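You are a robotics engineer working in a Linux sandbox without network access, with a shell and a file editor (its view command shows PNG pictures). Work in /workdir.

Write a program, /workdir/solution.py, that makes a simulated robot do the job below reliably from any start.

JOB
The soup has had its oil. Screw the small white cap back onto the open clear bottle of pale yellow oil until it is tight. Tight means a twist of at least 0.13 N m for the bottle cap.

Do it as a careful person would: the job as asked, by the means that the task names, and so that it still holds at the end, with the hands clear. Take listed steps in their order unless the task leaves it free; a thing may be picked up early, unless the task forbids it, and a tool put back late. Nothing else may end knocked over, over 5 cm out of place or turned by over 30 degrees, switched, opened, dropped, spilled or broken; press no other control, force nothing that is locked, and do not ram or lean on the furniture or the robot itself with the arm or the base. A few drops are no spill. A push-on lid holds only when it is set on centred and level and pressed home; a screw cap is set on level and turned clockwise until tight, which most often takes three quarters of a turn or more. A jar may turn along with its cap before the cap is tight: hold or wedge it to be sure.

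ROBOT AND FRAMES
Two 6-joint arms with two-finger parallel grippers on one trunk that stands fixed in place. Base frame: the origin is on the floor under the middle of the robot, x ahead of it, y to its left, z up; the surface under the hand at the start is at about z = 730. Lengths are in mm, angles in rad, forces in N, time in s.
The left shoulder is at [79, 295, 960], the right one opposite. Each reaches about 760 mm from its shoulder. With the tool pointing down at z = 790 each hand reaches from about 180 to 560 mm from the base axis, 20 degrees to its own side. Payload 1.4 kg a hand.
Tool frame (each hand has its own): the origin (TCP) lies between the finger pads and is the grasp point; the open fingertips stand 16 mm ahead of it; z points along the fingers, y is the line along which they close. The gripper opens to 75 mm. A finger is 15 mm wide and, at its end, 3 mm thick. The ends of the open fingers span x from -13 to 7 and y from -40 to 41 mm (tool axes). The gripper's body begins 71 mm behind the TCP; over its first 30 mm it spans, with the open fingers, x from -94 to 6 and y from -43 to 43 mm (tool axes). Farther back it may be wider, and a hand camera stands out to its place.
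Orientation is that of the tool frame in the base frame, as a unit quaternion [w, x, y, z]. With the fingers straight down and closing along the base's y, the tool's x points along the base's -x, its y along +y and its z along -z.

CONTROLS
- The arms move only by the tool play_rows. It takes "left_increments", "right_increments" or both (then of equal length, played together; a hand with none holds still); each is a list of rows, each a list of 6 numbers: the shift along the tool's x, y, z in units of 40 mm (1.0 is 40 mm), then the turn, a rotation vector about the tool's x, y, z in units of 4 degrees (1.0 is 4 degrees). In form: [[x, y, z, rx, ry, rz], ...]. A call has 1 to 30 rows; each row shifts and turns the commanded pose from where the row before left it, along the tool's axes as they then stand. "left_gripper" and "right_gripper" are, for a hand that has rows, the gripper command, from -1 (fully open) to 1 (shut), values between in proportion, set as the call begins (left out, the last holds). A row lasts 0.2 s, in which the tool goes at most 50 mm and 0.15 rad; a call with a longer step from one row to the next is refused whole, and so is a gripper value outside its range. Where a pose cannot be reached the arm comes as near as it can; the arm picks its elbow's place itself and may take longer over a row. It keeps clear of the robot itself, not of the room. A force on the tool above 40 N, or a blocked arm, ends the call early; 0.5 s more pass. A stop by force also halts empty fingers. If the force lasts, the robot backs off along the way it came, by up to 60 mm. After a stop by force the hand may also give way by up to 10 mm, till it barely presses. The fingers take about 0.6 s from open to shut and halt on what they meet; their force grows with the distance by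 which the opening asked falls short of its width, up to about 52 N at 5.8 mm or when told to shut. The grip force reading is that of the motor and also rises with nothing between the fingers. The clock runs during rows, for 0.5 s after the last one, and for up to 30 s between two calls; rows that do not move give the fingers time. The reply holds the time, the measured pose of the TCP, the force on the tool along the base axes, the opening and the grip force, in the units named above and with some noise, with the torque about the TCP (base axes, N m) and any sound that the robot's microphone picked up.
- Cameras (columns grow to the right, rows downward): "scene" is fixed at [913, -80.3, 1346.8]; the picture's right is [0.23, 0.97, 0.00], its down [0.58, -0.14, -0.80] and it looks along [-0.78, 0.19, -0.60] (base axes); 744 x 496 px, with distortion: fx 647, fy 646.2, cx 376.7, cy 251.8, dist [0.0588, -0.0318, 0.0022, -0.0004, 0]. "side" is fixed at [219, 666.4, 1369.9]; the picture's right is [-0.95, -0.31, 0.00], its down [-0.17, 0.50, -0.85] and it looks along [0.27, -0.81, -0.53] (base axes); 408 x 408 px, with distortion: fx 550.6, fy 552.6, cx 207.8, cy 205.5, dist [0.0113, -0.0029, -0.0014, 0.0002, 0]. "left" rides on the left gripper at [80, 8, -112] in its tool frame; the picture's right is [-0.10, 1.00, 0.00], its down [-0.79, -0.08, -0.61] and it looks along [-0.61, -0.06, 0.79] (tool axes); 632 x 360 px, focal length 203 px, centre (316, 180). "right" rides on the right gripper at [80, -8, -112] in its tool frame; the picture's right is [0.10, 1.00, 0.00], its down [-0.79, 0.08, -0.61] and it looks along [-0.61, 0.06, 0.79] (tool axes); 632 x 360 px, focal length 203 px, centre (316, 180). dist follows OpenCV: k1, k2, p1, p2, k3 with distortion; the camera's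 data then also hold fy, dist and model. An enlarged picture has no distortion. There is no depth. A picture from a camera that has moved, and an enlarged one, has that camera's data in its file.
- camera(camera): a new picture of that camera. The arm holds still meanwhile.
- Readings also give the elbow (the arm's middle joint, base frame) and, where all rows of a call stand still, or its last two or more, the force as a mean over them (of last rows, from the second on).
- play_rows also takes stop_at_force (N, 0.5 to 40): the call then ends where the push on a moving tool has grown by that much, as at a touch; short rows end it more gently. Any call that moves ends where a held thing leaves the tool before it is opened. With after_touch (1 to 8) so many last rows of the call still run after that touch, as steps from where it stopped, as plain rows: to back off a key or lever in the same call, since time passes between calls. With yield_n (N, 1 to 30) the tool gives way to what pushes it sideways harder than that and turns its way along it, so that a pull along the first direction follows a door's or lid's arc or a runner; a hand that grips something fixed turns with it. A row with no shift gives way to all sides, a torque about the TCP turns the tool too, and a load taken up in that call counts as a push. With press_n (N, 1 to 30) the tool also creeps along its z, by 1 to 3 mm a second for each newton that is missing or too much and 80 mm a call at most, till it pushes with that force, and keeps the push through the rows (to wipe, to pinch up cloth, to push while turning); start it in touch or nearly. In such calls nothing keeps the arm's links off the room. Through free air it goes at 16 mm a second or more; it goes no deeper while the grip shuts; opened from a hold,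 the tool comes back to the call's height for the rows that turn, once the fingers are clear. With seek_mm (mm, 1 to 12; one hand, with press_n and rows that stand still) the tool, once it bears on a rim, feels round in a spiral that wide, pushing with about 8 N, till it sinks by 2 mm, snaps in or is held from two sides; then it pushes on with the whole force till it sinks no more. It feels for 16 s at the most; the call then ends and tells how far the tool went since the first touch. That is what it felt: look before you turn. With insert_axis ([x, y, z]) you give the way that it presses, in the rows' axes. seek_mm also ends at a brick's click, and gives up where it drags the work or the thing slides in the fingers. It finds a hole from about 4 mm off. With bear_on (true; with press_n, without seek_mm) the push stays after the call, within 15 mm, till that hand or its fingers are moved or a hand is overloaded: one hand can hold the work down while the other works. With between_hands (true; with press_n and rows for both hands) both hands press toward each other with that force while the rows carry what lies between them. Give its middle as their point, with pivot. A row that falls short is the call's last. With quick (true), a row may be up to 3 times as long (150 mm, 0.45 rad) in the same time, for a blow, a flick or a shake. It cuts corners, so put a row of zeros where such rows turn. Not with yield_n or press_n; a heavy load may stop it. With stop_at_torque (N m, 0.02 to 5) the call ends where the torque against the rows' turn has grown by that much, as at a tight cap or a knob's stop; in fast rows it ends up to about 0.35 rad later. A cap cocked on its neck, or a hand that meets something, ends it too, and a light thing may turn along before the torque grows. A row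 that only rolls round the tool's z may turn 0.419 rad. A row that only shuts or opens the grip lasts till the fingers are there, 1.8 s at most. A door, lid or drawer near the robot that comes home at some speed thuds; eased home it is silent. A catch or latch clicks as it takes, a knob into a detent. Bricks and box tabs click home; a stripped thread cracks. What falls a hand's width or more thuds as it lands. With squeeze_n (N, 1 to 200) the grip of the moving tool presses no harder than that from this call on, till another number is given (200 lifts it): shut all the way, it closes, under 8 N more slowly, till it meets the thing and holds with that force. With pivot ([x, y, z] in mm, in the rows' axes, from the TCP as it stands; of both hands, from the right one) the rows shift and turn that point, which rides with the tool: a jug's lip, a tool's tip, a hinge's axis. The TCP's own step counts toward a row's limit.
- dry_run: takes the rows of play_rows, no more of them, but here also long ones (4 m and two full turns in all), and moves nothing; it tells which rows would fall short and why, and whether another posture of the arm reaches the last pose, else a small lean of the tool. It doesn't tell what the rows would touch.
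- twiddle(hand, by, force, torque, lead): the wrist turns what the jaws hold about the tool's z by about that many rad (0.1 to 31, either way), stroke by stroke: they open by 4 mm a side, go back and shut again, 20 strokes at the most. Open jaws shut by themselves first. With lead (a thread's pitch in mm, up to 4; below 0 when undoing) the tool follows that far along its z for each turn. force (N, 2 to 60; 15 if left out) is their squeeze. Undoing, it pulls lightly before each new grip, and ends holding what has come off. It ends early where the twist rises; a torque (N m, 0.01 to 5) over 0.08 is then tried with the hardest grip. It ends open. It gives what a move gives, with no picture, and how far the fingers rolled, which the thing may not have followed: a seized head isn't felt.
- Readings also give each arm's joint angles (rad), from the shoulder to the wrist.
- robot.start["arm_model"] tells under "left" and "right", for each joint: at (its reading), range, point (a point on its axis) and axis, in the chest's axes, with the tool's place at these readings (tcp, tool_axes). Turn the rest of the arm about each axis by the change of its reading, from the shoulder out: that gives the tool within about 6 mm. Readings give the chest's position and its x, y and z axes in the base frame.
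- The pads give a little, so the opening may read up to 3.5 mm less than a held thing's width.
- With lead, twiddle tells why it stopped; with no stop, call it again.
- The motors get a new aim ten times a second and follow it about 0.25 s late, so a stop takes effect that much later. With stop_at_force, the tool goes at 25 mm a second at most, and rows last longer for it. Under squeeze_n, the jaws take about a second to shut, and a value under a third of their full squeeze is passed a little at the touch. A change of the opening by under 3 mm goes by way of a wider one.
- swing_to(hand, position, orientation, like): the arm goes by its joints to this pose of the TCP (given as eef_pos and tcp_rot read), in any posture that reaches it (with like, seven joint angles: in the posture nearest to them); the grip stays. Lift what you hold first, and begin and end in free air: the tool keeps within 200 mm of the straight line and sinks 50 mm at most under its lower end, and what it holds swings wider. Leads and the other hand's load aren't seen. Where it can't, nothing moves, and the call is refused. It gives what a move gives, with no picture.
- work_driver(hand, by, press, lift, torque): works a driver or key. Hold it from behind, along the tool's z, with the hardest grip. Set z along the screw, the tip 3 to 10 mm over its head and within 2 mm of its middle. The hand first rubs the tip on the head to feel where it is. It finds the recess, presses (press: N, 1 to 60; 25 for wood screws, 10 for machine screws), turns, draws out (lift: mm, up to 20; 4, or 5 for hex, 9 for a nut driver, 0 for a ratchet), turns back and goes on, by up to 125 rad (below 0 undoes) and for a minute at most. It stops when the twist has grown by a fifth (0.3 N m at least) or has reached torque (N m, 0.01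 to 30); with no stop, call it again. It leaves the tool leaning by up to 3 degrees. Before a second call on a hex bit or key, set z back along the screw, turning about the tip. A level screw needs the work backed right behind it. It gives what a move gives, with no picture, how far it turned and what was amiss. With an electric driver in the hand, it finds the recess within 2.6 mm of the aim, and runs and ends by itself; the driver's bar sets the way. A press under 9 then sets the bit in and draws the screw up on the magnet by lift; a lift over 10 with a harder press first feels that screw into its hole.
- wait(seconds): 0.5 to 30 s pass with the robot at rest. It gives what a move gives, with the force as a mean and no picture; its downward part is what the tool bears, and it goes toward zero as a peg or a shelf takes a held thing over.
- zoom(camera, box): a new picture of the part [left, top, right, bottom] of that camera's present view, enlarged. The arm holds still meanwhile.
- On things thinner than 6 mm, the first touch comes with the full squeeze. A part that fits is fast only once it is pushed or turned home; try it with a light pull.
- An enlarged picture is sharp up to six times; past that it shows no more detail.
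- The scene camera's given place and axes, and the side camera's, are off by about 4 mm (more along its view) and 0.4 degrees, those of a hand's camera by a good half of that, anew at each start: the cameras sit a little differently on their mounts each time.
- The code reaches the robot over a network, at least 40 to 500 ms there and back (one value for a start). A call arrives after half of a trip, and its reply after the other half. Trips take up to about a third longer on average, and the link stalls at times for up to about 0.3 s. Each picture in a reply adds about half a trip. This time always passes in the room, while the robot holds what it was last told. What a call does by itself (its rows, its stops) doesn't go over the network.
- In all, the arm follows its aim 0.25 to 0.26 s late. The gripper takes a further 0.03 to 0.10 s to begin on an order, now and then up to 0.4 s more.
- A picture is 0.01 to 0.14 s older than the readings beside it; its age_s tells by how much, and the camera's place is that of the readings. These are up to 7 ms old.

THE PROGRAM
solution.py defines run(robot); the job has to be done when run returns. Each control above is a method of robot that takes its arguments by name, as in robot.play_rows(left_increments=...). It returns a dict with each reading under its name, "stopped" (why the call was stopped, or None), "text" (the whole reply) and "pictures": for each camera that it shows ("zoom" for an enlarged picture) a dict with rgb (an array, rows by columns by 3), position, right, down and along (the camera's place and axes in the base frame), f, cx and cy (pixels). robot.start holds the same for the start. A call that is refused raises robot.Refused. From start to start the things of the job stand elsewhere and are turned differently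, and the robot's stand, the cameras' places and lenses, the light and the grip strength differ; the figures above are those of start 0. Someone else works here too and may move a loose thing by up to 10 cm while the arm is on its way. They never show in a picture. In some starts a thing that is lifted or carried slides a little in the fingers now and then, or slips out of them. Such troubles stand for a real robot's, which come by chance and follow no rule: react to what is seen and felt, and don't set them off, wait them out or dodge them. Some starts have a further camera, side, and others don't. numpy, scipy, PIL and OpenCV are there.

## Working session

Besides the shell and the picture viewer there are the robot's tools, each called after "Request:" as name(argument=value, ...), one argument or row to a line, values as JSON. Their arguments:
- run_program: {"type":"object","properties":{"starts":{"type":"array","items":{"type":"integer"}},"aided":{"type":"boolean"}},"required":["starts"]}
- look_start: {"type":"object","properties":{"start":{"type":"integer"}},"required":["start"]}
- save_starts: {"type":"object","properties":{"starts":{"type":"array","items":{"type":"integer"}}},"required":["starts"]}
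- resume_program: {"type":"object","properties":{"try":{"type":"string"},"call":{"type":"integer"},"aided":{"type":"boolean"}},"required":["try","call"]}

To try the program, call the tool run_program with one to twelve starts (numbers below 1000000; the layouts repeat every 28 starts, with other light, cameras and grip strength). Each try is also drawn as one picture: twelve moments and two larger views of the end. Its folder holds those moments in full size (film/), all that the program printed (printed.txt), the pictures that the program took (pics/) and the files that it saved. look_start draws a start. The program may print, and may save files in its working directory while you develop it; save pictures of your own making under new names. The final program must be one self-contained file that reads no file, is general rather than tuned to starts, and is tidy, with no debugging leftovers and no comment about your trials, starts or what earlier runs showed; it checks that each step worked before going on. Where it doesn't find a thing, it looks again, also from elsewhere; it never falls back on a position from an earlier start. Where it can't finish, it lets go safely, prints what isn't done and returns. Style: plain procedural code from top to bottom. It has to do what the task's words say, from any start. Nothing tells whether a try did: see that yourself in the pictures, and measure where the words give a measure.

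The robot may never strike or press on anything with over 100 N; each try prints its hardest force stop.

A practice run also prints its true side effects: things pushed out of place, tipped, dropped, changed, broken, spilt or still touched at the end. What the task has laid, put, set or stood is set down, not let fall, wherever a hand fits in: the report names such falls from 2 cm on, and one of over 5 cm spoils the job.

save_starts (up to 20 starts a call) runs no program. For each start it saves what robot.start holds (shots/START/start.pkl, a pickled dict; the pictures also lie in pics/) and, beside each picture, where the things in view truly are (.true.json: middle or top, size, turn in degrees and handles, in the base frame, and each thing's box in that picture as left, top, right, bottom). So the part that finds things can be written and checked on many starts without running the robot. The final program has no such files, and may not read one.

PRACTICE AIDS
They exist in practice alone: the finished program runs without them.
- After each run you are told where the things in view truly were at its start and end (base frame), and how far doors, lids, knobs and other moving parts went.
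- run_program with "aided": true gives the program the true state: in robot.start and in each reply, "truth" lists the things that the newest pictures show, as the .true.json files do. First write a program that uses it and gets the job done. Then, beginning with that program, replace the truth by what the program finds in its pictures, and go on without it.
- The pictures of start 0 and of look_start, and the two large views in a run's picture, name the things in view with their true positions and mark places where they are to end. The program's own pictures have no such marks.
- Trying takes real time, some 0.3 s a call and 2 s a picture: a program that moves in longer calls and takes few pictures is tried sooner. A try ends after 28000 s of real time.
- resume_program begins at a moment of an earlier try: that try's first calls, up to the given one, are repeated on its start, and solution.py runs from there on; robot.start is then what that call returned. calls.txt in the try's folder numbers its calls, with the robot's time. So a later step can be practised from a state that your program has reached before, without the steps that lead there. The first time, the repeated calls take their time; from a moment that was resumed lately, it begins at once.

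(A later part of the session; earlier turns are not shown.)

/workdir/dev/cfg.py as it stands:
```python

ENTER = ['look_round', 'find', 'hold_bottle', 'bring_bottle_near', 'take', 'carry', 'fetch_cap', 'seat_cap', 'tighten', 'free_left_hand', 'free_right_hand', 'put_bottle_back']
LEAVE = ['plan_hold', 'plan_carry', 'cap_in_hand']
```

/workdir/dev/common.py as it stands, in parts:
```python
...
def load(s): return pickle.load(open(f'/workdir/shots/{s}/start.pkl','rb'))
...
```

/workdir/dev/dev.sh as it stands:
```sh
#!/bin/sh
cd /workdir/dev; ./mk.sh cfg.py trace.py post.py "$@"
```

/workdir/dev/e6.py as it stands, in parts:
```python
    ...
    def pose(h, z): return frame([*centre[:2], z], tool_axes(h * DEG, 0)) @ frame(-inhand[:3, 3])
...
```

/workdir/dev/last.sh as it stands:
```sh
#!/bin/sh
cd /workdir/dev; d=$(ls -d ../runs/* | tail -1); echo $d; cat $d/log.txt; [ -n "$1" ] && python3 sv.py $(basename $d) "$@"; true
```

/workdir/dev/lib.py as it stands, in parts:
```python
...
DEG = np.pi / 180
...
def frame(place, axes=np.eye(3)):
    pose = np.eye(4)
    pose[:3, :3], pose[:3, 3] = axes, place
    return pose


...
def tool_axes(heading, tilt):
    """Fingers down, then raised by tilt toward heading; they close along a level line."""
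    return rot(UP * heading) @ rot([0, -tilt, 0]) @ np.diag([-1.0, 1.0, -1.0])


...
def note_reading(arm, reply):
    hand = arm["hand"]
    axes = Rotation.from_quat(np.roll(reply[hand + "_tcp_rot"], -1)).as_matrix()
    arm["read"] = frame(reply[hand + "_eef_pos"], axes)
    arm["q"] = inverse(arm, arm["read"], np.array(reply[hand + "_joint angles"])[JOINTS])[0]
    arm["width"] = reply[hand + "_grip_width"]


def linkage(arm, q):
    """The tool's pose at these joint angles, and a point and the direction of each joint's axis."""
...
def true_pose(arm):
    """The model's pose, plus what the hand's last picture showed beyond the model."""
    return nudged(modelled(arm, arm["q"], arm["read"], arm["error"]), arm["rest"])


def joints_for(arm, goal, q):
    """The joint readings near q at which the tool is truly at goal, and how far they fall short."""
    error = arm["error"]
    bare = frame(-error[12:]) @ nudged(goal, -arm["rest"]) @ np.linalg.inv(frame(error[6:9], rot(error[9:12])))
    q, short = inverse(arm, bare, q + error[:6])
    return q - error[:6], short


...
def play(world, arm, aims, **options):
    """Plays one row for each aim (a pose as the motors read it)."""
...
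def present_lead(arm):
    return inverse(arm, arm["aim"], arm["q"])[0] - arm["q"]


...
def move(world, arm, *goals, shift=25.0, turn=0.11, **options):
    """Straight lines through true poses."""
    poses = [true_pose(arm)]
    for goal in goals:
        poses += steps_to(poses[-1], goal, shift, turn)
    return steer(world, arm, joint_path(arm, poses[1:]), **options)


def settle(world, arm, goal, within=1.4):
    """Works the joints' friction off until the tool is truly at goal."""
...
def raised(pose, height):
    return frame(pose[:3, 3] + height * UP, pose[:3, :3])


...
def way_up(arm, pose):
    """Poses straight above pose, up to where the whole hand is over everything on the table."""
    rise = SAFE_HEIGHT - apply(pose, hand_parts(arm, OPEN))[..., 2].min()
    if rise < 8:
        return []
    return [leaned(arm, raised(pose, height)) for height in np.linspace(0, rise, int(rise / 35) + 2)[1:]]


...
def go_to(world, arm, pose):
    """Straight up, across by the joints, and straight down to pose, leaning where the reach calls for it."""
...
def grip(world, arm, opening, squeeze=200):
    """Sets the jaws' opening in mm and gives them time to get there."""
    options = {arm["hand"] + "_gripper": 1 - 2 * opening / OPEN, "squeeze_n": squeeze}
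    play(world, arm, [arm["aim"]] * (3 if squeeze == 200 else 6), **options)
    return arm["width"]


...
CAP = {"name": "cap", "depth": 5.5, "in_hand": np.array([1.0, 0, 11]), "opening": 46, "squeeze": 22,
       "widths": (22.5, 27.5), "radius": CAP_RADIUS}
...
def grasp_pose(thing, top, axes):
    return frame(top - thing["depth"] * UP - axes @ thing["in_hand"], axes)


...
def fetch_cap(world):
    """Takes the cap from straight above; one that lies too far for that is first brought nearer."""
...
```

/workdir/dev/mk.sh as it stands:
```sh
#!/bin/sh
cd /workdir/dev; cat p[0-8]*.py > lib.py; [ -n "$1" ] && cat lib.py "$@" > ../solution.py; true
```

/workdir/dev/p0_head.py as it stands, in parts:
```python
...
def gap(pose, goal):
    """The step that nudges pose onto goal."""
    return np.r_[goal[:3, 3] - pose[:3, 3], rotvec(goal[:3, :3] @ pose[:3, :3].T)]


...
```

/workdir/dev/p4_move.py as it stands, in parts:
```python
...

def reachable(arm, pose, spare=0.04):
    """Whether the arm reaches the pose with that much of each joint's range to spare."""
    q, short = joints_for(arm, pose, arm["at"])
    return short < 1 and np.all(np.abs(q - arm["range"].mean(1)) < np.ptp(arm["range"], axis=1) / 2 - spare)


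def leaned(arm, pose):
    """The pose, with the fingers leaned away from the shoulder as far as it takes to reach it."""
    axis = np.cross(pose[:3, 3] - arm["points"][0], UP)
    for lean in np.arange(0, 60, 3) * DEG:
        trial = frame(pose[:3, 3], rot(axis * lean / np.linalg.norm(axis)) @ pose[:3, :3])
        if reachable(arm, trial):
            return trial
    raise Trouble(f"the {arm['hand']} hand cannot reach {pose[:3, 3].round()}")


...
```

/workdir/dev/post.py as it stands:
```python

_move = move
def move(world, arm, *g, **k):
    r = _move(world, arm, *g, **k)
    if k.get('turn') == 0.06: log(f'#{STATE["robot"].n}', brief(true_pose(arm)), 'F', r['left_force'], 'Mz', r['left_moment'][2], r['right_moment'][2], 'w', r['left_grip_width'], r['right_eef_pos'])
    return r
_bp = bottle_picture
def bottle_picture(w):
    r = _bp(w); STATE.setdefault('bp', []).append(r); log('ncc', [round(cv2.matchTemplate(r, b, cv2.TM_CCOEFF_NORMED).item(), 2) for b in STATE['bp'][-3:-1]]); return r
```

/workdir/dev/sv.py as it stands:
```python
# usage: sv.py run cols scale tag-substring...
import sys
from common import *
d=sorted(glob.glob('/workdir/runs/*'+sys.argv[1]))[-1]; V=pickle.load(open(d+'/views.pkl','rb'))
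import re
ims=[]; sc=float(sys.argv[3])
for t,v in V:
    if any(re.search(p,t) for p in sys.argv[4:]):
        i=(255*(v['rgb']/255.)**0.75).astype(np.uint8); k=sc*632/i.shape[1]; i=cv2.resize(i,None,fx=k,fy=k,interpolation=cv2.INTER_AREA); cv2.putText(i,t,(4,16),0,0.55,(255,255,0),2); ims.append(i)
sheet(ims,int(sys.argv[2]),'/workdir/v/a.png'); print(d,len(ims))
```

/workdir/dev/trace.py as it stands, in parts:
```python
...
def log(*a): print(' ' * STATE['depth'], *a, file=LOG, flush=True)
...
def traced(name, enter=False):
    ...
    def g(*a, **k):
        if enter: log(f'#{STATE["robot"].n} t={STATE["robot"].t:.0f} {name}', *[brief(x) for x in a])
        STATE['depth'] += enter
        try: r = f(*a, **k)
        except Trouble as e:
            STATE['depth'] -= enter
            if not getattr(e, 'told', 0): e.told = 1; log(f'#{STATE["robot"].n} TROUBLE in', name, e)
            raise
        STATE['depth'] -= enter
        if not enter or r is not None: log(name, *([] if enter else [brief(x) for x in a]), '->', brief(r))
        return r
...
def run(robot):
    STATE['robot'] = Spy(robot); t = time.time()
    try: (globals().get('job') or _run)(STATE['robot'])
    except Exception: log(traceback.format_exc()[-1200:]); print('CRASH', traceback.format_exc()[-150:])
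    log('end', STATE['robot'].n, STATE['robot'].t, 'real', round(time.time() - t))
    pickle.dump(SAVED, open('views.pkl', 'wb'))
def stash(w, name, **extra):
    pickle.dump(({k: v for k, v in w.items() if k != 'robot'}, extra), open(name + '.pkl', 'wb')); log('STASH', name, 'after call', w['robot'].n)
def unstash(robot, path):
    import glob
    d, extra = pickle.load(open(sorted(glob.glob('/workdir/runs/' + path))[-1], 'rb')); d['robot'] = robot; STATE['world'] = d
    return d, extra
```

View /workdir/v/a.png

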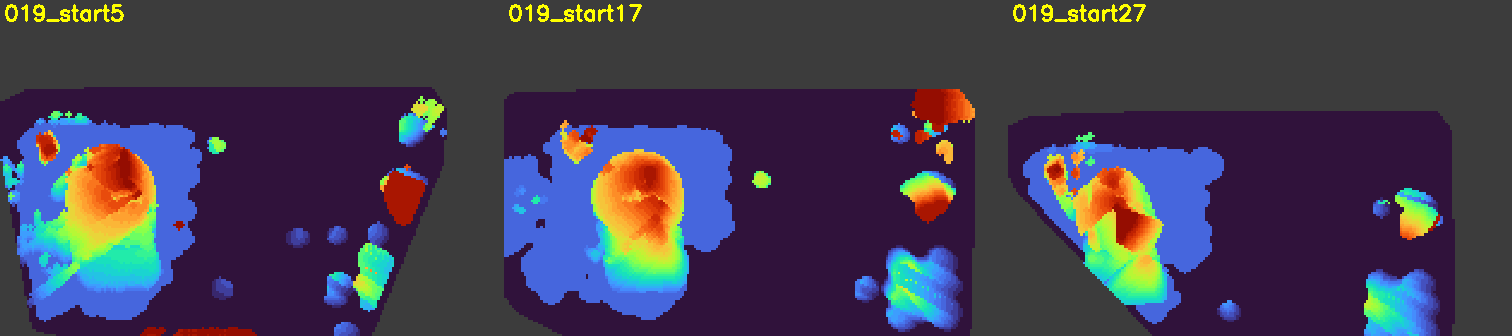

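Request:
run_program(
  starts=[27],
)

```text
start 27: the program ran to its end; ended at 107 s after 36 calls; force stops 1, the hardest at 40 N; side effects: almond oil is still touched; picture: runs/022_start27/film.png
truly, at the start (base frame, mm): almond oil bottle middle [404.0, 75.0, 802.0], turned -129.0 degrees; green pepper piece middle [489.0, -152.0, 824.0], turned 90.0 degrees; cabbage piece middle [505.0, -124.0, 825.0], turned 90.0 degrees; salt shaker middle [410.0, 370.0, 774.0], turned 100.0 degrees; tomato piece middle [484.0, -195.0, 821.0], turned 90.0 degrees; onion piece middle [521.0, -105.0, 823.0], turned 90.0 degrees; marrow piece middle [500.0, -173.0, 823.0], turned 90.0 degrees; cabbage piece middle [518.0, -150.0, 825.0], turned 90.0 degrees; onion piece middle [528.0, -130.0, 823.0], turned 90.0 degrees; bottle cap middle [452.0, -306.0, 867.0], turned 87.0 degrees; marrow piece middle [498.0, -231.0, 824.0], turned 90.0 degrees; marrow piece middle [536.0, -160.0, 825.0], turned 90.0 degrees; marrow piece middle [558.0, -92.0, 825.0], turned 90.0 degrees; tomato piece middle [528.0, -193.0, 820.0], turned 90.0 degrees; pumpkin piece middle [556.0, -112.0, 822.0], turned 90.0 degrees; tomato piece middle [551.0, -140.0, 822.0], turned 90.0 degrees
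truly, at the end (base frame, mm): almond oil bottle middle [403.0, 75.0, 802.0], turned -127.0 degrees; bottle cap middle [590.0, 90.0, 738.0], turned 90.0 degrees; marrow piece middle [558.0, -92.0, 825.0], turned 90.0 degrees; onion piece middle [521.0, -105.0, 823.0], turned 90.0 degrees; cabbage piece middle [505.0, -124.0, 825.0], turned 90.0 degrees; pumpkin piece middle [556.0, -112.0, 822.0], turned 90.0 degrees; marrow piece middle [598.0, -121.0, 824.0], turned 90.0 degrees; onion piece middle [528.0, -130.0, 823.0], turned 90.0 degrees; green pepper piece middle [489.0, -152.0, 824.0], turned 90.0 degrees; cabbage piece middle [518.0, -150.0, 825.0], turned 90.0 degrees; tomato piece middle [551.0, -140.0, 822.0], turned 90.0 degrees; marrow piece middle [593.0, -140.0, 823.0], turned 90.0 degrees; marrow piece middle [500.0, -173.0, 823.0], turned 90.0 degrees; marrow piece middle [536.0, -160.0, 825.0], turned 90.0 degrees; marrow piece middle [617.0, -157.0, 824.0], turned 90.0 degrees; tomato piece middle [484.0, -195.0, 821.0], turned 90.0 degrees
CRASH  row 3 (left hand): the force on the tool passed its limit at 40 N (the readings are from after the stop); the commanded pose is now the measured one
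```

```bash
cd /workdir/dev; ./last.sh
```

```text
../runs/022_start27
 few matches side 0
 #0 t=0 look_round  (scene side right left)
  #8 t=29 find  cap (scene side right left)
   #10 cap [588.   89.  744.8] -> [-2.   1.7  0.6] share 0.82
  find -> [586.   90.7 745.4]
  #11 t=38 find  bottle (scene side right left)
   #13 mouth [402.  73. 875.] -> [-1.5  2.7 -0.7] share 1.00
  find -> [400.5  75.7 874.3]
 #13 t=38 hold_bottle 
  plan_hold  _ [400.5  75.7 874.3] 10 -> heading=55.0 stroke=[76.6  6.6]
  #16 mouth [400.5  75.7 874.3] -> [ 0.1 -1.4 -0.7] share 1.00
  plan_hold  _ [400.7  74.3 873.6] 5 -> heading=55.0 stroke=[76.5  6.5]
  ncc []
  ncc [1.0]
  ncc [1.0, 1.0]
  grip right 10 -> 36.3
  grip right 200 -> 35.9
  #33 mouth [400.7  74.3 873.6] -> [-1.2  0.7 -0.7] share 1.00
 #33 t=91 fetch_cap 
  plan_carry  _ cap [586.   90.7 745.4] [500.  140.  745.4] -> (<h-22 t24> 14 20)
  #33 t=91 take  cap [586.   90.7 745.4] <h-22 t24>
   #36 !! stops so far: 1, the hardest at 40 N stopped in row 3 (left hand): the force on the tool passed its limit at 40 N (the readings are from after the stop); the commanded pose is now the measured one
  #36 TROUBLE in take the left hand was stopped on its way: stopped in row 3 (left hand): the force on the tool passed its limit at 40 N (the readings are from after the stop); the commanded pose is now the measured one
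 n.py", line 1226, in g
    try: r = f(*a, **k)
             ~^^^^^^^^^
  File "solution.py", line 1091, in fetch_cap
    shift_thing(world, CAP, cap, place, tilted, lift)
    ~~~~~~~~~~~^^^^^^^^^^^^^^^^^^^^^^^^^^^^^^^^^^^^^^
  File "solution.py", line 998, in shift_thing
    top = take(world, thing, top, axes)
  File "solution.py", line 1226, in g
    try: r = f(*a, **k)
             ~^^^^^^^^^
  File "solution.py", line 956, in take
    go_to(world, arm, raised(grasp_pose(thing, top, axes), 48))
    ~~~~~^^^^^^^^^^^^^^^^^^^^^^^^^^^^^^^^^^^^^^^^^^^^^^^^^^^^^^
  File "solution.py", line 530, in go_to
    move(world, arm, *way[1:])
    ~~~~^^^^^^^^^^^^^^^^^^^^^^
  File "solution.py", line 1268, in move
    r = _move(world, arm, *g, **k)
  File "solution.py", line 471, in move
    return steer(world, arm, joint_path(arm, poses[1:]), **options)
  File "solution.py", line 452, in steer
    raise Trouble(f"the {arm['hand']} hand was stopped on its way: {reply['stopped']}")
<run_path>.Trouble: the left hand was stopped on its way: stopped in row 3 (left hand): the force on the tool passed its limit at 40 N (the readings are from after the stop); the commanded pose is now the measured one

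 end 36 106.5 real 296
```

View /workdir/runs/022_start27/film.png

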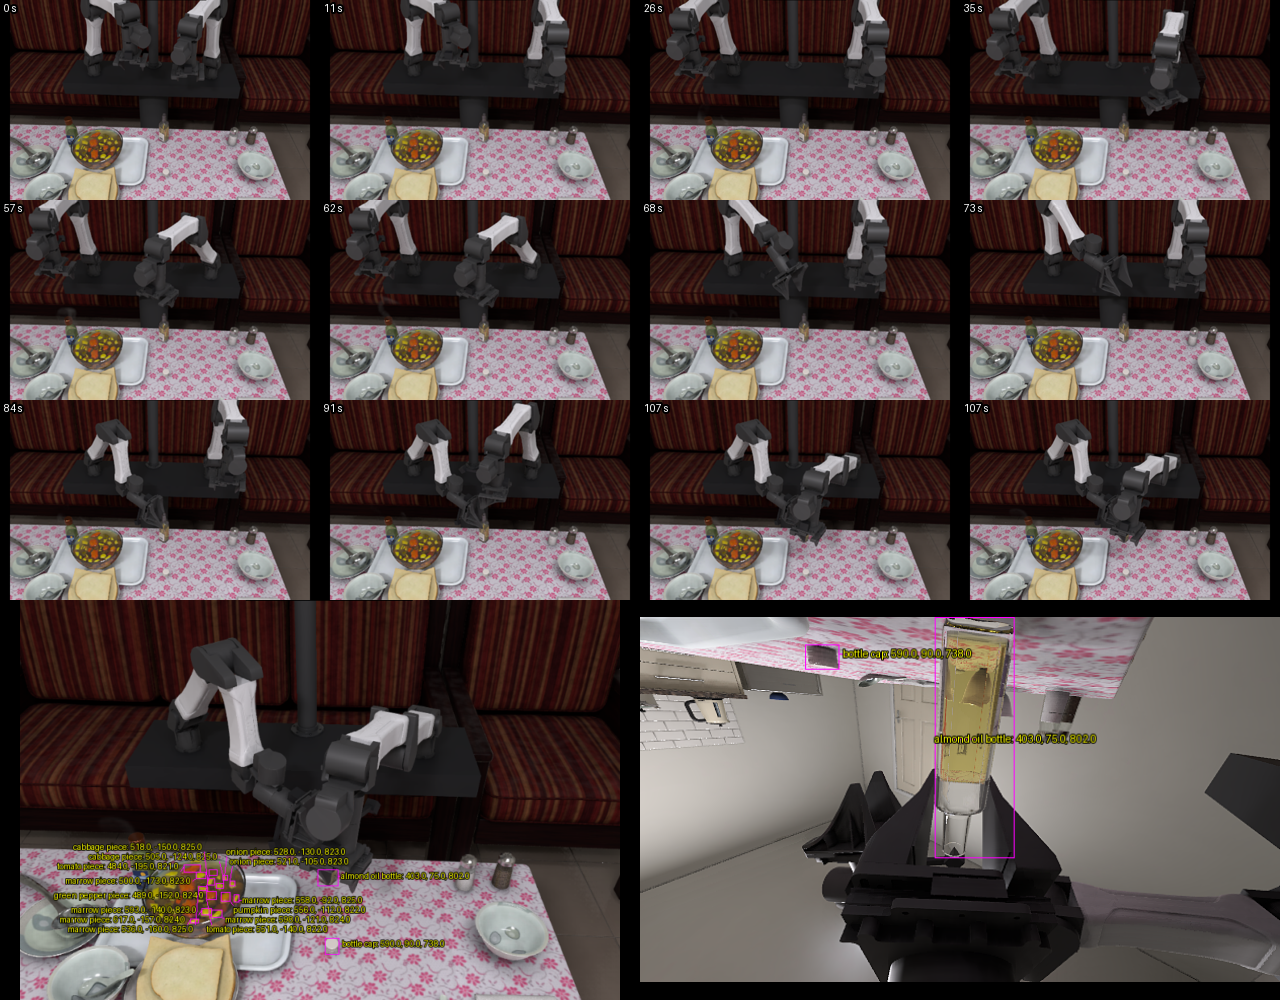

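```bash
cd /workdir/runs/022_start27; tail -5 calls.txt | cut -c1-400; ls film pics | head -40; uptime
```

```text
32 91.1 s camera
33 95.4 s zoom
34 100.3 s play_rows
35 105.3 s play_rows
36 106.5 s play_rows
film:
00_0s.png
01_11s.png
02_26s.png
03_35s.png
04_57s.png
05_62s.png
06_68s.png
07_73s.png
08_84s.png
09_91s.png
10_107s.png
11_107s.png

pics:
000_left.json
000_left.png
000_right.json
000_right.png
000_scene.json
000_scene.png
000_side.json
000_side.png
004_right.json
004_right.png
007_right.json
007_right.png
008_scene.json
008_scene.png
009_side.json
009_side.png
011_left.json
011_left.png
012_zoom.json
012_zoom.png
015_left.json
015_left.png
016_zoom.json
016_zoom.png
020_left.json
 19:11:18 up  3:24,  0 users,  load average: 0.05, 0.15, 0.15
```

```bash
cd /workdir/dev; cat > t10.py <<'E'
from lib import *
import pickle
np.set_printoptions(precision=2,suppress=True,linewidth=200)
w=pickle.load(open('/workdir/cache/27.pkl','rb')); L=w['left']
def info(p):
    q,s=joints_for(L,p,L['at']); pose,pts,ax=linkage(L,q); J=np.c_[np.cross(ax,pose[:3,3]-pts)/1000,ax].T
    F=np.linalg.inv(J.T)[:3]*np.array([.3,1.2,.7,.1,.05,.05])
    return q, 'wrist dist', np.linalg.norm(pts[3]-pts[1]).round(), 'force per friction', np.linalg.norm(F,axis=0).sum().round(1)
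g=raised(grasp_pose(CAP,np.array([586,90.7,745.4]),tool_axes(-22*DEG,24*DEG)),48)
for p in [raised(g,-48),g]+way_up(L,g): print(p[:3,3],np.arccos(-p[2,2]).round(2),*info(p))
print('upright')
for r in (400,440,460,480,500):
  for z in (750,890):
    p=frame([60+r,300,z],tool_axes(50*DEG,0)); print(r,z,*info(p))
E
python3 t10.py
```

```text
[582.7   92.03 750.36] 0.42 [0.37 1.12 1.06 0.49 1.53 0.03] wrist dist 473.0 force per friction 14.2
[582.7   92.03 798.36] 0.42 [0.37 1.04 1.02 0.62 1.53 0.03] wrist dist 478.0 force per friction 14.9
[582.7   92.03 828.18] 0.42 [0.37 1.01 0.96 0.71 1.53 0.03] wrist dist 483.0 force per friction 15.9
[582.7   92.03 858.  ] 0.42 [0.37 0.99 0.87 0.81 1.53 0.03] wrist dist 490.0 force per friction 17.8
[582.7   92.03 887.82] 0.42 [0.37 0.99 0.75 0.93 1.53 0.03] wrist dist 499.0 force per friction 21.5
[582.7   92.03 917.64] 0.42 [0.37 1.03 0.56 1.09 1.53 0.03] wrist dist 510.0 force per friction 33.7
[582.7   92.03 947.46] 0.47 [0.37 0.96 0.57 1.08 1.53 0.03] wrist dist 509.0 force per friction 32.1
upright
400 750 [-0.07  0.81  1.63  0.64  1.57  0.84] wrist dist 397.0 force per friction 10.1
400 890 [-0.07  0.59  1.4   1.09  1.57  0.84] wrist dist 431.0 force per friction 11.2
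440 750 [-0.06  0.95  1.37  0.77  1.57  0.85] wrist dist 437.0 force per friction 11.3
440 890 [-0.06  0.77  1.11  1.21  1.57  0.85] wrist dist 468.0 force per friction 13.7
460 750 [-0.06  1.03  1.21  0.85  1.57  0.85] wrist dist 456.0 force per friction 12.5
460 890 [-0.06  0.88  0.92  1.29  1.57  0.85] wrist dist 487.0 force per friction 16.7
480 750 [-0.06  1.12  1.03  0.94  1.57  0.85] wrist dist 476.0 force per friction 14.7
480 890 [-0.06  1.02  0.65  1.41  1.57  0.85] wrist dist 505.0 force per friction 26.5
500 750 [-0.06  1.23  0.8   1.06  1.57  0.85] wrist dist 496.0 force per friction 19.9
500 890 [-0.06  1.12  0.46  1.49  1.57  0.86] wrist dist 513.0 force per friction 48.5
```

```bash
cd /workdir/dev; python3 - <<'E'
s=open('p4_move.py').read()
a,b=s.index('def reachable('),s.index('def leaned(')
s=s[:a]+'''def reachable(arm, pose, spare=0.04):
    """Whether the arm reaches the pose with that much of each joint's range to spare.

    The elbow stays well bent: near full stretch the joints' friction reads as a large force."""
    q, short = joints_for(arm, pose, arm["at"])
    within = np.abs(q - arm["range"].mean(1)) < np.ptp(arm["range"], axis=1) / 2 - spare
    return short < 1 and within.all() and q[2] > 0.78 + spare


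'''+s[b:]
open('p4_move.py','w').write(s)
s=open('trace.py').read()
s=s.replace('''        STATE['depth'] += enter
        try''','''        if name in STASH: stash(STATE['world'], name, args=a[1:])
        STATE['depth'] += enter
        try''').replace("; log('STASH', name, 'after call', w['robot'].n)","").replace("traceback.format_exc()[-1200:]","traceback.format_exc()[-500:]")
open('trace.py','w').write(s)
open('cfg.py','a').write("STASH = ['hold_bottle', 'fetch_cap', 'seat_cap', 'tighten', 'put_bottle_back']\n")
E
./dev.sh
```

```text
(no output)
```

Request:
run_program(
  starts=[27,0,26],
)

```text
start 27: the program ran to its end; ended at 203 s after 80 calls; force stops 0; side effects: almond oil/cap tipped; almond oil is still touched; almond oil/cap is still touched; picture: runs/023_start27/film.png
truly, at the start (base frame, mm): almond oil bottle middle [404.0, 75.0, 802.0], turned -129.0 degrees; green pepper piece middle [489.0, -152.0, 824.0], turned 90.0 degrees; cabbage piece middle [505.0, -124.0, 825.0], turned 90.0 degrees; salt shaker middle [410.0, 370.0, 774.0], turned 100.0 degrees; tomato piece middle [484.0, -195.0, 821.0], turned 90.0 degrees; onion piece middle [521.0, -105.0, 823.0], turned 90.0 degrees; marrow piece middle [500.0, -173.0, 823.0], turned 90.0 degrees; cabbage piece middle [518.0, -150.0, 825.0], turned 90.0 degrees; onion piece middle [528.0, -130.0, 823.0], turned 90.0 degrees; bottle cap middle [452.0, -306.0, 867.0], turned 87.0 degrees; marrow piece middle [498.0, -231.0, 824.0], turned 90.0 degrees; marrow piece middle [536.0, -160.0, 825.0], turned 90.0 degrees; marrow piece middle [558.0, -92.0, 825.0], turned 90.0 degrees; tomato piece middle [528.0, -193.0, 820.0], turned 90.0 degrees; pumpkin piece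 middle [556.0, -112.0, 822.0], turned 90.0 degrees; tomato piece middle [551.0, -140.0, 822.0], turned 90.0 degrees
truly, at the end (base frame, mm): almond oil bottle middle [413.0, 69.0, 802.0], turned -127.0 degrees; bottle cap middle [367.0, 73.0, 743.0], turned 171.0 degrees; onion piece middle [521.0, -105.0, 823.0], turned 90.0 degrees; cabbage piece middle [505.0, -124.0, 825.0], turned 90.0 degrees; marrow piece middle [558.0, -92.0, 825.0], turned 90.0 degrees; onion piece middle [528.0, -130.0, 823.0], turned 90.0 degrees; pumpkin piece middle [556.0, -112.0, 822.0], turned 90.0 degrees; green pepper piece middle [489.0, -152.0, 824.0], turned 90.0 degrees; cabbage piece middle [518.0, -150.0, 825.0], turned 90.0 degrees; tomato piece middle [551.0, -140.0, 822.0], turned 90.0 degrees; marrow piece middle [500.0, -173.0, 823.0], turned 90.0 degrees; marrow piece middle [536.0, -160.0, 825.0], turned 90.0 degrees; marrow piece middle [598.0, -121.0, 824.0], turned 90.0 degrees; tomato piece middle [484.0, -195.0, 821.0], turned 90.0 degrees; glass serving bowl middle [543.0, -172.0, 786.0], turned 90.0 degrees; marrow piece middle [593.0, -140.0, 823.0], turned 90.0 degrees
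CRASH n settle
    raise Trouble(f"something keeps the {arm['hand']} hand from its place")
<run_path>.Trouble: something keeps the left hand from its place

start 0: the program ran to its end; ended at 248 s after 112 calls; force stops 0; side effects: none; picture: runs/023_start0/film.png
truly, at the start (base frame, mm): almond oil bottle middle [328.0, 46.0, 802.0], turned 109.0 degrees; marrow piece middle [411.0, -191.0, 825.0], turned 90.0 degrees; green pepper piece middle [439.0, -152.0, 824.0], turned 90.0 degrees; cabbage piece middle [455.0, -124.0, 825.0], turned 90.0 degrees; onion piece middle [454.0, -136.0, 825.0], turned 90.0 degrees; tomato piece middle [434.0, -194.0, 821.0], turned 90.0 degrees; marrow piece middle [450.0, -173.0, 823.0], turned 90.0 degrees; salt shaker middle [360.0, 370.0, 774.0], turned 100.0 degrees; green pepper piece middle [427.0, -222.0, 825.0], turned 90.0 degrees; onion piece middle [471.0, -105.0, 823.0], turned 90.0 degrees; cabbage piece middle [468.0, -150.0, 825.0], turned 90.0 degrees; green pepper piece middle [470.0, -164.0, 825.0], turned 90.0 degrees; onion piece middle [478.0, -130.0, 823.0], turned 90.0 degrees; bottle cap middle [403.0, -305.0, 867.0], turned 87.0 degrees; marrow piece middle [448.0, -231.0, 824.0], turned 90.0 degrees; marrow piece middle [486.0, -160.0, 825.0], turned 90.0 degrees
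truly, at the end (base frame, mm): almond oil bottle middle [333.0, 45.0, 802.0], turned 89.0 degrees; bottle cap middle [403.0, -305.0, 867.0], turned 87.0 degrees; salt shaker middle [360.0, 370.0, 774.0], turned 100.0 degrees; olive oil bottle middle [403.0, -305.0, 804.0], turned 87.0 degrees; green pepper piece middle [427.0, -222.0, 825.0], turned 90.0 degrees; marrow piece middle [466.0, -251.0, 825.0], turned 90.0 degrees; marrow piece middle [448.0, -231.0, 824.0], turned 90.0 degrees; marrow piece middle [411.0, -191.0, 825.0], turned 90.0 degrees; tomato piece middle [434.0, -194.0, 821.0], turned 90.0 degrees; onion piece middle [476.0, -228.0, 823.0], turned 90.0 degrees; pepper shaker middle [350.0, 450.0, 774.0], turned 70.0 degrees; marrow piece middle [500.0, -246.0, 822.0], turned 90.0 degrees; cabbage piece middle [505.0, -228.0, 826.0], turned 90.0 degrees; marrow piece middle [450.0, -173.0, 823.0], turned 90.0 degrees; cabbage piece middle [506.0, -221.0, 826.0], turned 90.0 degrees; tomato piece middle [478.0, -192.0, 820.0], turned 90.0 degrees

start 26: the program ran to its end; ended at 107 s after 41 calls; force stops 0; side effects: almond oil is still touched; picture: runs/023_start26/film.png
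truly, at the start (base frame, mm): almond oil bottle middle [568.0, -34.0, 805.0], turned 28.0 degrees; marrow piece middle [461.0, -191.0, 825.0], turned 90.0 degrees; green pepper piece middle [489.0, -152.0, 824.0], turned 90.0 degrees; bottle cap middle [453.0, -305.0, 867.0], turned 87.0 degrees; tomato piece middle [484.0, -194.0, 821.0], turned 90.0 degrees; cabbage piece middle [505.0, -124.0, 825.0], turned 90.0 degrees; marrow piece middle [500.0, -173.0, 823.0], turned 90.0 degrees; cabbage piece middle [518.0, -150.0, 825.0], turned 90.0 degrees; onion piece middle [521.0, -105.0, 823.0], turned 90.0 degrees; green pepper piece middle [520.0, -164.0, 825.0], turned 90.0 degrees; marrow piece middle [498.0, -231.0, 824.0], turned 90.0 degrees; salt shaker middle [410.0, 370.0, 774.0], turned 100.0 degrees; onion piece middle [528.0, -130.0, 823.0], turned 90.0 degrees; marrow piece middle [536.0, -160.0, 825.0], turned 90.0 degrees; tomato piece middle [528.0, -192.0, 820.0], turned 90.0 degrees; onion piece middle [526.0, -228.0, 823.0], turned 90.0 degrees
truly, at the end (base frame, mm): almond oil bottle middle [557.0, -26.0, 831.0], turned 27.0 degrees; marrow piece middle [558.0, -92.0, 825.0], turned 90.0 degrees; pumpkin piece middle [556.0, -112.0, 822.0], turned 90.0 degrees; onion piece middle [521.0, -105.0, 823.0], turned 90.0 degrees; marrow piece middle [599.0, -121.0, 824.0], turned 90.0 degrees; onion piece middle [528.0, -130.0, 823.0], turned 90.0 degrees; cabbage piece middle [505.0, -124.0, 825.0], turned 90.0 degrees; tomato piece middle [551.0, -140.0, 822.0], turned 90.0 degrees; green pepper piece middle [578.0, -144.0, 825.0], turned 90.0 degrees; marrow piece middle [593.0, -140.0, 823.0], turned 90.0 degrees; onion piece middle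 [504.0, -136.0, 825.0], turned 90.0 degrees; cabbage piece middle [568.0, -156.0, 826.0], turned 90.0 degrees; cabbage piece middle [556.0, -157.0, 826.0], turned 90.0 degrees; cabbage piece middle [518.0, -150.0, 825.0], turned 90.0 degrees; marrow piece middle [536.0, -160.0, 825.0], turned 90.0 degrees; marrow piece middle [617.0, -157.0, 824.0], turned 90.0 degrees
CRASH n settle
    raise Trouble(f"something keeps the {arm['hand']} hand from its place")
<run_path>.Trouble: something keeps the left hand from its place
```

```bash
cd /workdir/dev; tail -n 100 ../runs/023_*/log.txt
```

```text
==> ../runs/023_start0/log.txt <==
 #0 t=0 look_round  (scene side right left)
  #8 t=28 find  cap (scene side right left)
   #10 cap [535.   89.  744.8] -> [-0.5  0.7  0.7] share 0.99
  find -> [534.5  89.7 745.5]
  #11 t=36 find  bottle (scene side right left)
   #13 mouth [324.  45. 875.] -> [-0.8  1.5 -0.3] share 0.94
  find -> [323.2  46.5 874.7]
 #13 t=36 hold_bottle 
  plan_hold  _ [323.2  46.5 874.7] 10 -> heading=75.0 stroke=[71.1 26.1]
  #16 mouth [323.2  46.5 874.7] -> [-0.5 -0.2 -0.4] share 0.92
  plan_hold  _ [322.7  46.3 874.3] 5 -> heading=75.0 stroke=[71. 26.]
  ncc []
  ncc [1.0]
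  ncc [1.0, 1.0]
  grip right 10 -> 42.2
  grip right 200 -> 42.0
  #32 mouth [322.7  46.3 874.3] -> [ 3.2 -1.5 -0.1] share 1.00
 #32 t=89 fetch_cap 
  #32 t=89 take  cap [534.5  89.7 745.5] <h-124 t0>
   #38 cap [534.5  89.7 745.5] -> [-0.6  0.5  0.6] share 0.83
   grip left 22 -> 24.9
  take -> [533.9  90.3 746. ]
 #40 t=115 seat_cap 
  #42 cap [532.4  91.1 746.4] -> [1.6 0.3 0.4] share 0.79
  cap_in_hand  left [-0.2  0.   0.4] -> [0.9 1.2 0. ]
  #48 cap [328.   44.9 929.4] -> [-0.4 -1.   0.1] share 0.67
  cap_in_hand  left [0.9 1.2 0. ] -> [ 1.9  1.2 -0.1]
  #49 mouth [325.9  44.7 874.2] -> [-0.1  0.1 -0.3] share 1.00
  #51 !! the left tool went since the first touch: [-0.8, -1.0, -9.9] stopped in row 3 (left hand): it sank and bears again, or is held from two sides; the commanded pose is now the measured one
 seat_cap -> [324.7  44.  880.2]
 #51 t=142 tighten  [324.7  44.  880.2]
  grip left 30 -> 24.5
  #53 [327.3  45.8 879.6]<h60 t1> F [-2.8, 2.4, 3.4] Mz 0.05 -0.05 w 24.5 [321.8, 41.6, 830.2]
  #54 [326.2  44.4 879.3]<h48 t0> F [-5.1, 5.8, 2.4] Mz 0.05 0.04 w 24.5 [321.9, 41.7, 830.0]
  #55 [326.6  43.9 879.4]<h37 t0> F [-0.7, 1.1, 4.3] Mz 0.1 0.0 w 24.5 [322.1, 41.6, 830.0]
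  #56 [326.5  43.5 879.1]<h26 t0> F [-4.2, 4.6, 3.5] Mz -0.01 0.02 w 24.5 [322.1, 41.6, 830.0]
  grip left 30 -> 24.6
  #61 [326.4  44.8 880.9]<h60 t0> F [-3.8, 2.7, 3.1] Mz 0.06 0.0 w 24.6 [321.8, 41.6, 830.0]
  #62 [326.4  44.5 880.8]<h48 t0> F [-4.8, 4.1, 3.0] Mz 0.07 0.03 w 24.6 [321.9, 41.6, 830.0]
  #63 [325.5  43.1 880.7]<h37 t0> F [-3.2, 3.3, 2.6] Mz 0.08 -0.02 w 24.6 [321.9, 41.6, 830.0]
  #64 [325.7  43.  880.6]<h26 t0> F [0.0, -0.1, 1.8] Mz 0.08 -0.02 w 24.6 [322.0, 41.6, 830.0]
  grip left 30 -> 24.7
  #69 [326.3  44.6 881.1]<h60 t0> F [-5.4, 3.7, 2.6] Mz 0.08 0.02 w 24.7 [321.9, 41.6, 830.0]
  #70 [325.4  43.2 880.9]<h49 t0> F [-4.0, 2.9, 2.3] Mz 0.03 -0.03 w 24.7 [321.9, 41.6, 830.0]
  #71 [325.4  43.  880.8]<h37 t0> F [-4.6, 3.2, 3.1] Mz 0.07 0.01 w 24.7 [321.9, 41.6, 830.0]
  #72 [325.2  42.6 881. ]<h26 t0> F [-3.7, 2.6, 3.3] Mz 0.07 0.03 w 24.7 [322.0, 41.6, 830.0]
  grip left 30 -> 24.4
  #78 [325.8  44.7 883. ]<h60 t0> F [1.3, -0.7, 5.9] Mz 0.08 0.08 w 24.4 [321.5, 41.7, 830.0]
  #79 [326.7  45.5 882.5]<h48 t0> F [-4.2, 2.4, 2.4] Mz 0.06 0.0 w 24.4 [321.6, 41.7, 830.0]
  #80 [325.8  43.7 882.5]<h37 t0> F [-3.8, 4.2, 2.4] Mz 0.05 -0.01 w 24.4 [321.6, 41.7, 830.0]
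  #81 [325.8  43.4 882.4]<h26 t0> F [-5.9, 4.1, 2.2] Mz 0.1 0.02 w 24.4 [321.6, 41.7, 830.0]
  grip left 30 -> 24.4
  #86 [326.6  44.9 881.5]<h60 t0> F [-5.5, 2.9, 3.2] Mz 0.05 -0.04 w 24.4 [321.7, 41.7, 830.0]
  #87 [326.5  44.2 881.4]<h48 t0> F [-3.0, 1.4, 3.6] Mz 0.11 -0.04 w 24.4 [321.8, 41.7, 830.0]
  #88 [325.8  43.2 881.3]<h37 t0> F [0.4, 1.0, 2.9] Mz 0.08 0.0 w 24.4 [321.8, 41.7, 830.0]
  #89 [325.9  43.  881.2]<h26 t0> F [2.0, 0.1, 3.7] Mz 0.05 0.01 w 24.4 [321.8, 41.7, 830.0]
  grip left 30 -> 24.6
  #94 [326.5  45.  880.8]<h60 t0> F [-7.4, 4.1, 2.8] Mz 0.08 -0.06 w 24.6 [321.7, 41.7, 830.0]
  #95 [325.8  43.6 881.1]<h48 t0> F [-3.5, 3.0, 4.3] Mz 0.08 -0.01 w 24.6 [321.7, 41.7, 830.0]
  #96 [325.9  43.4 881. ]<h38 t0> F [-2.6, 2.2, 2.4] Mz 0.2 -0.07 w 24.6 [321.8, 41.6, 830.0]
  #97 [327.2  44.4 880.9]<h26 t0> F [-1.2, 3.0, 2.7] Mz 0.03 0.02 w 24.6 [322.3, 41.3, 830.4]
  grip left 30 -> 24.7
  #102 [327.1  44.7 881.1]<h61 t0> F [-5.0, 2.5, 2.9] Mz 0.3 -0.16 w 24.7 [322.3, 41.3, 830.4]
  #103 [328.2  42.2 881.1]<h52 t0> F [-3.0, 3.5, 2.1] Mz 0.5 -0.41 w 24.7 [325.4, 40.5, 830.5]
 tighten -> 5.11
 #103 t=227 free_left_hand 
  #104 !! left hand out of reach, approached as far as the arm can: row 1 (row 1: the arm can't take that pose from this posture; short by 0.0 mm and 0.07 rad)
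 #107 t=236 free_right_hand 
 end 112 247.6 real 795

==> ../runs/023_start26/log.txt <==
 #0 t=0 look_round  (scene side right left)
  #8 t=28 find  cap (scene side right left)
   #10 cap [588.   92.  744.8] -> [-0.   0.5  0.4] share 0.69
  find -> [588.   92.5 745.2]
  #11 t=37 find  bottle (scene side right left)
   #13 mouth [567. -32. 875.] -> [-0.5  1.2  0. ] share 0.47
   #14 mouth [397. 357. 875.] -> [-28.1 -28.1   0. ] share 0.00
   #15 mouth [ 537. -219.  875.] -> [11.  -5.4  0. ] share 0.00
   #18 mouth [567. -32. 875.] -> [-0.3  1.1  0. ] share 0.53
   #19 mouth [ 537. -218.  875.] -> [11.5 -5.8  0. ] share 0.00
   #20 mouth [ 630. -194.  875.] -> [ 4.7 10.6  0. ] share 0.00
   #23 mouth [567. -32. 875.] -> [-0.2 -0.9 -0.2] share 0.90
  find -> [566.8 -32.9 874.8]
 #23 t=62 hold_bottle 
  plan_hold  _ [566.8 -32.9 874.8] 10 -> None
  #23 t=62 bring_bottle_near  _
   plan_hold  _ [420.   60.  874.8] 20 -> heading=50.0 stroke=[71.3  1.3]
   plan_carry  _ bottle [566.8 -32.9 874.8] [420.   60.  874.8] -> (<h-33 t40> 36 20)
   #23 t=62 take  bottle [566.8 -32.9 874.8] <h-33 t40>
    #28 mouth [566.8 -32.9 874.8] -> [0.8 0.4 0.2] share 0.72
    grip left 10 -> 21.6
    grip left 45 -> 20.9
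   take -> [567.6 -32.5 875. ]
   #32 t=97 carry  [419.9  59.4 854.7]<h-33 t40> 36
   #41 TROUBLE in carry something keeps the left hand from its place
 ^^^^^^^^^^^^^^^^^^^^^^^^^^^^^^^^^^^^^^^
  File "solution.py", line 1231, in g
    try: r = f(*a, **k)
             ~^^^^^^^^^
  File "solution.py", line 982, in carry
    settle(world, arm, over, 3)
    ~~~~~~^^^^^^^^^^^^^^^^^^^^^
  File "solution.py", line 1243, in g
    r = f(*a, **k); after(r, *a, **k); return r
  File "solution.py", line 486, in settle
    raise Trouble(f"something keeps the {arm['hand']} hand from its place")
<run_path>.Trouble: something keeps the left hand from its place

 end 41 107.3 real 358

==> ../runs/023_start27/log.txt <==
 few matches side 0
 #0 t=0 look_round  (scene side right left)
  #8 t=29 find  cap (scene side right left)
   #10 cap [588.   89.  744.8] -> [-2.   1.6  0.6] share 0.86
  find -> [586.   90.6 745.4]
  #11 t=38 find  bottle (scene side right left)
   #13 mouth [402.  73. 875.] -> [-1.6  2.5 -0.7] share 1.00
  find -> [400.4  75.5 874.3]
 #13 t=38 hold_bottle 
  plan_hold  _ [400.4  75.5 874.3] 10 -> heading=55.0 stroke=[76.6  6.6]
  #16 mouth [400.4  75.5 874.3] -> [ 0.2 -1.3 -0.7] share 1.00
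  plan_hold  _ [400.6  74.2 873.6] 5 -> heading=55.0 stroke=[76.4  6.4]
  ncc []
  ncc [1.0]
  ncc [1.0, 1.0]
  grip right 10 -> 36.0
  grip right 200 -> 35.3
  #32 mouth [400.6  74.2 873.6] -> [-0.2  0.8 -0.6] share 1.00
 #32 t=90 fetch_cap 
  plan_carry  _ cap [586.   90.6 745.4] [500.  140.  745.4] -> (<h-22 t24> 14 20)
  #32 t=90 take  cap [586.   90.6 745.4] <h-22 t24>
   #37 cap [586.   90.6 745.4] -> [-1.9 -0.1  0.6] share 0.85
   grip left 22 -> 25.1
  take -> [584.1  90.6 746. ]
  #41 t=116 carry  [496.5 142.2 750.2]<h-22 t24> 14
  #46 t=123 take  cap [500.  140.  745.4] <h-20 t0>
   #52 cap [500.  140.  745.4] -> [3.2 0.4 0.2] share 0.83
   grip left 22 -> 24.6
  take -> [503.2 140.4 745.5]
 #56 t=143 seat_cap 
  #58 cap [502.9 141.2 745.5] -> [ 6.9 -1.1 -1.9] share 0.69
  cap_in_hand  left [ 3.7 -0.  10. ] -> [-3.1  1.3 11.9]
  #62 cap [399.4  77.1 927.7] -> [-1.4 -4.9 -0.7] share 0.81
  cap_in_hand  left [-3.1  1.3 11.9] -> [ 2.   1.5 12.6]
  #63 mouth [400.4  75.  873. ] -> [ 0.1  0.4 -0.4] share 0.68
  #66 !! the left tool went since the first touch: [-0.2, -1.4, -0.4]
  #70 cap [381.9  89.6 893.8] -> [-0.1 -0.4  0.6] share 0.81
  cap_in_hand  left [ 2.   1.5 12.6] -> [ 2.4  1.4 11.9]
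  #71 mouth [400.5  75.4 872.6] -> [ 0.2 -0.1 -0.1] share 1.00
 #80 TROUBLE in seat_cap something keeps the left hand from its place
 in screw_cap_on
    rim = seat_cap(world)
  File "solution.py", line 1231, in g
    try: r = f(*a, **k)
             ~^^^^^^^^^
  File "solution.py", line 1126, in seat_cap
    settle(world, arm, over)
    ~~~~~~^^^^^^^^^^^^^^^^^^
  File "solution.py", line 1243, in g
    r = f(*a, **k); after(r, *a, **k); return r
  File "solution.py", line 486, in settle
    raise Trouble(f"something keeps the {arm['hand']} hand from its place")
<run_path>.Trouble: something keeps the left hand from its place

 end 80 203.0 real 729
```

```bash
cd /workdir/dev; cat > e11.py <<'E'

def job(robot):
    w, x = unstash(robot, '023_start27/fetch_cap.pkl'); L = w['left']
    note_reading(L, robot.start); L['aim'] = L['read']
    top = np.array([500, 200, 765.]); pose = grasp_pose(CAP, top, tool_axes(-20 * DEG, 0))
    _play = play
    def loud(w, arm, aims, **k):
        r = _play(w, arm, aims, **k); log(len(aims), 'off', gap(pose, true_pose(arm))[:3], 'lead', (present_lead(arm) * 1e3).round(), 'F', r['left_force'], list(k)); return r
    go_to(w, L, raised(pose, 48)); globals()['play'] = loud
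    for k in range(5):
        move(w, L, raised(pose, 30), pose, shift=10); settle(w, L, pose)
        play(w, L, [L['aim']] * 2); grip(w, L, 25, 22); grip(w, L, 46); move(w, L, raised(pose, 48)); log()
E
./dev.sh e11.py
```

```text
(no output)
```

Request:
resume_program(
  try="023_start27",
  call=32,
)

```text
start 27: the program ran to its end; ended at 171 s after 52 calls; force stops 0; side effects: almond oil is still touched; picture: runs/024_start27/film.png
truly, at the start (base frame, mm): almond oil bottle middle [404.0, 75.0, 802.0], turned -129.0 degrees; green pepper piece middle [489.0, -152.0, 824.0], turned 90.0 degrees; cabbage piece middle [505.0, -124.0, 825.0], turned 90.0 degrees; salt shaker middle [410.0, 370.0, 774.0], turned 100.0 degrees; tomato piece middle [484.0, -195.0, 821.0], turned 90.0 degrees; onion piece middle [521.0, -105.0, 823.0], turned 90.0 degrees; marrow piece middle [500.0, -173.0, 823.0], turned 90.0 degrees; cabbage piece middle [518.0, -150.0, 825.0], turned 90.0 degrees; onion piece middle [528.0, -130.0, 823.0], turned 90.0 degrees; bottle cap middle [452.0, -306.0, 867.0], turned 87.0 degrees; marrow piece middle [498.0, -231.0, 824.0], turned 90.0 degrees; marrow piece middle [536.0, -160.0, 825.0], turned 90.0 degrees; marrow piece middle [558.0, -92.0, 825.0], turned 90.0 degrees; tomato piece middle [528.0, -193.0, 820.0], turned 90.0 degrees; pumpkin piece middle [556.0, -112.0, 822.0], turned 90.0 degrees; tomato piece middle [551.0, -140.0, 822.0], turned 90.0 degrees
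truly, at the end (base frame, mm): almond oil bottle middle [404.0, 76.0, 802.0], turned -126.0 degrees; bottle cap middle [590.0, 90.0, 738.0], turned 90.0 degrees; salt shaker middle [410.0, 370.0, 774.0], turned 100.0 degrees; onion piece middle [521.0, -105.0, 823.0], turned 90.0 degrees; cabbage piece middle [505.0, -124.0, 825.0], turned 90.0 degrees; marrow piece middle [558.0, -92.0, 825.0], turned 90.0 degrees; onion piece middle [528.0, -130.0, 823.0], turned 90.0 degrees; green pepper piece middle [489.0, -152.0, 824.0], turned 90.0 degrees; pumpkin piece middle [556.0, -112.0, 822.0], turned 90.0 degrees; soup bowl middle [565.0, 425.0, 758.0], turned 160.0 degrees; cabbage piece middle [518.0, -150.0, 825.0], turned 90.0 degrees; tomato piece middle [551.0, -140.0, 822.0], turned 90.0 degrees; marrow piece middle [500.0, -173.0, 823.0], turned 90.0 degrees; soup spoon middle [745.0, 281.0, 741.0], turned 172.0 degrees; marrow piece middle [536.0, -160.0, 825.0], turned 90.0 degrees; marrow piece middle [598.0, -121.0, 824.0], turned 90.0 degrees
```

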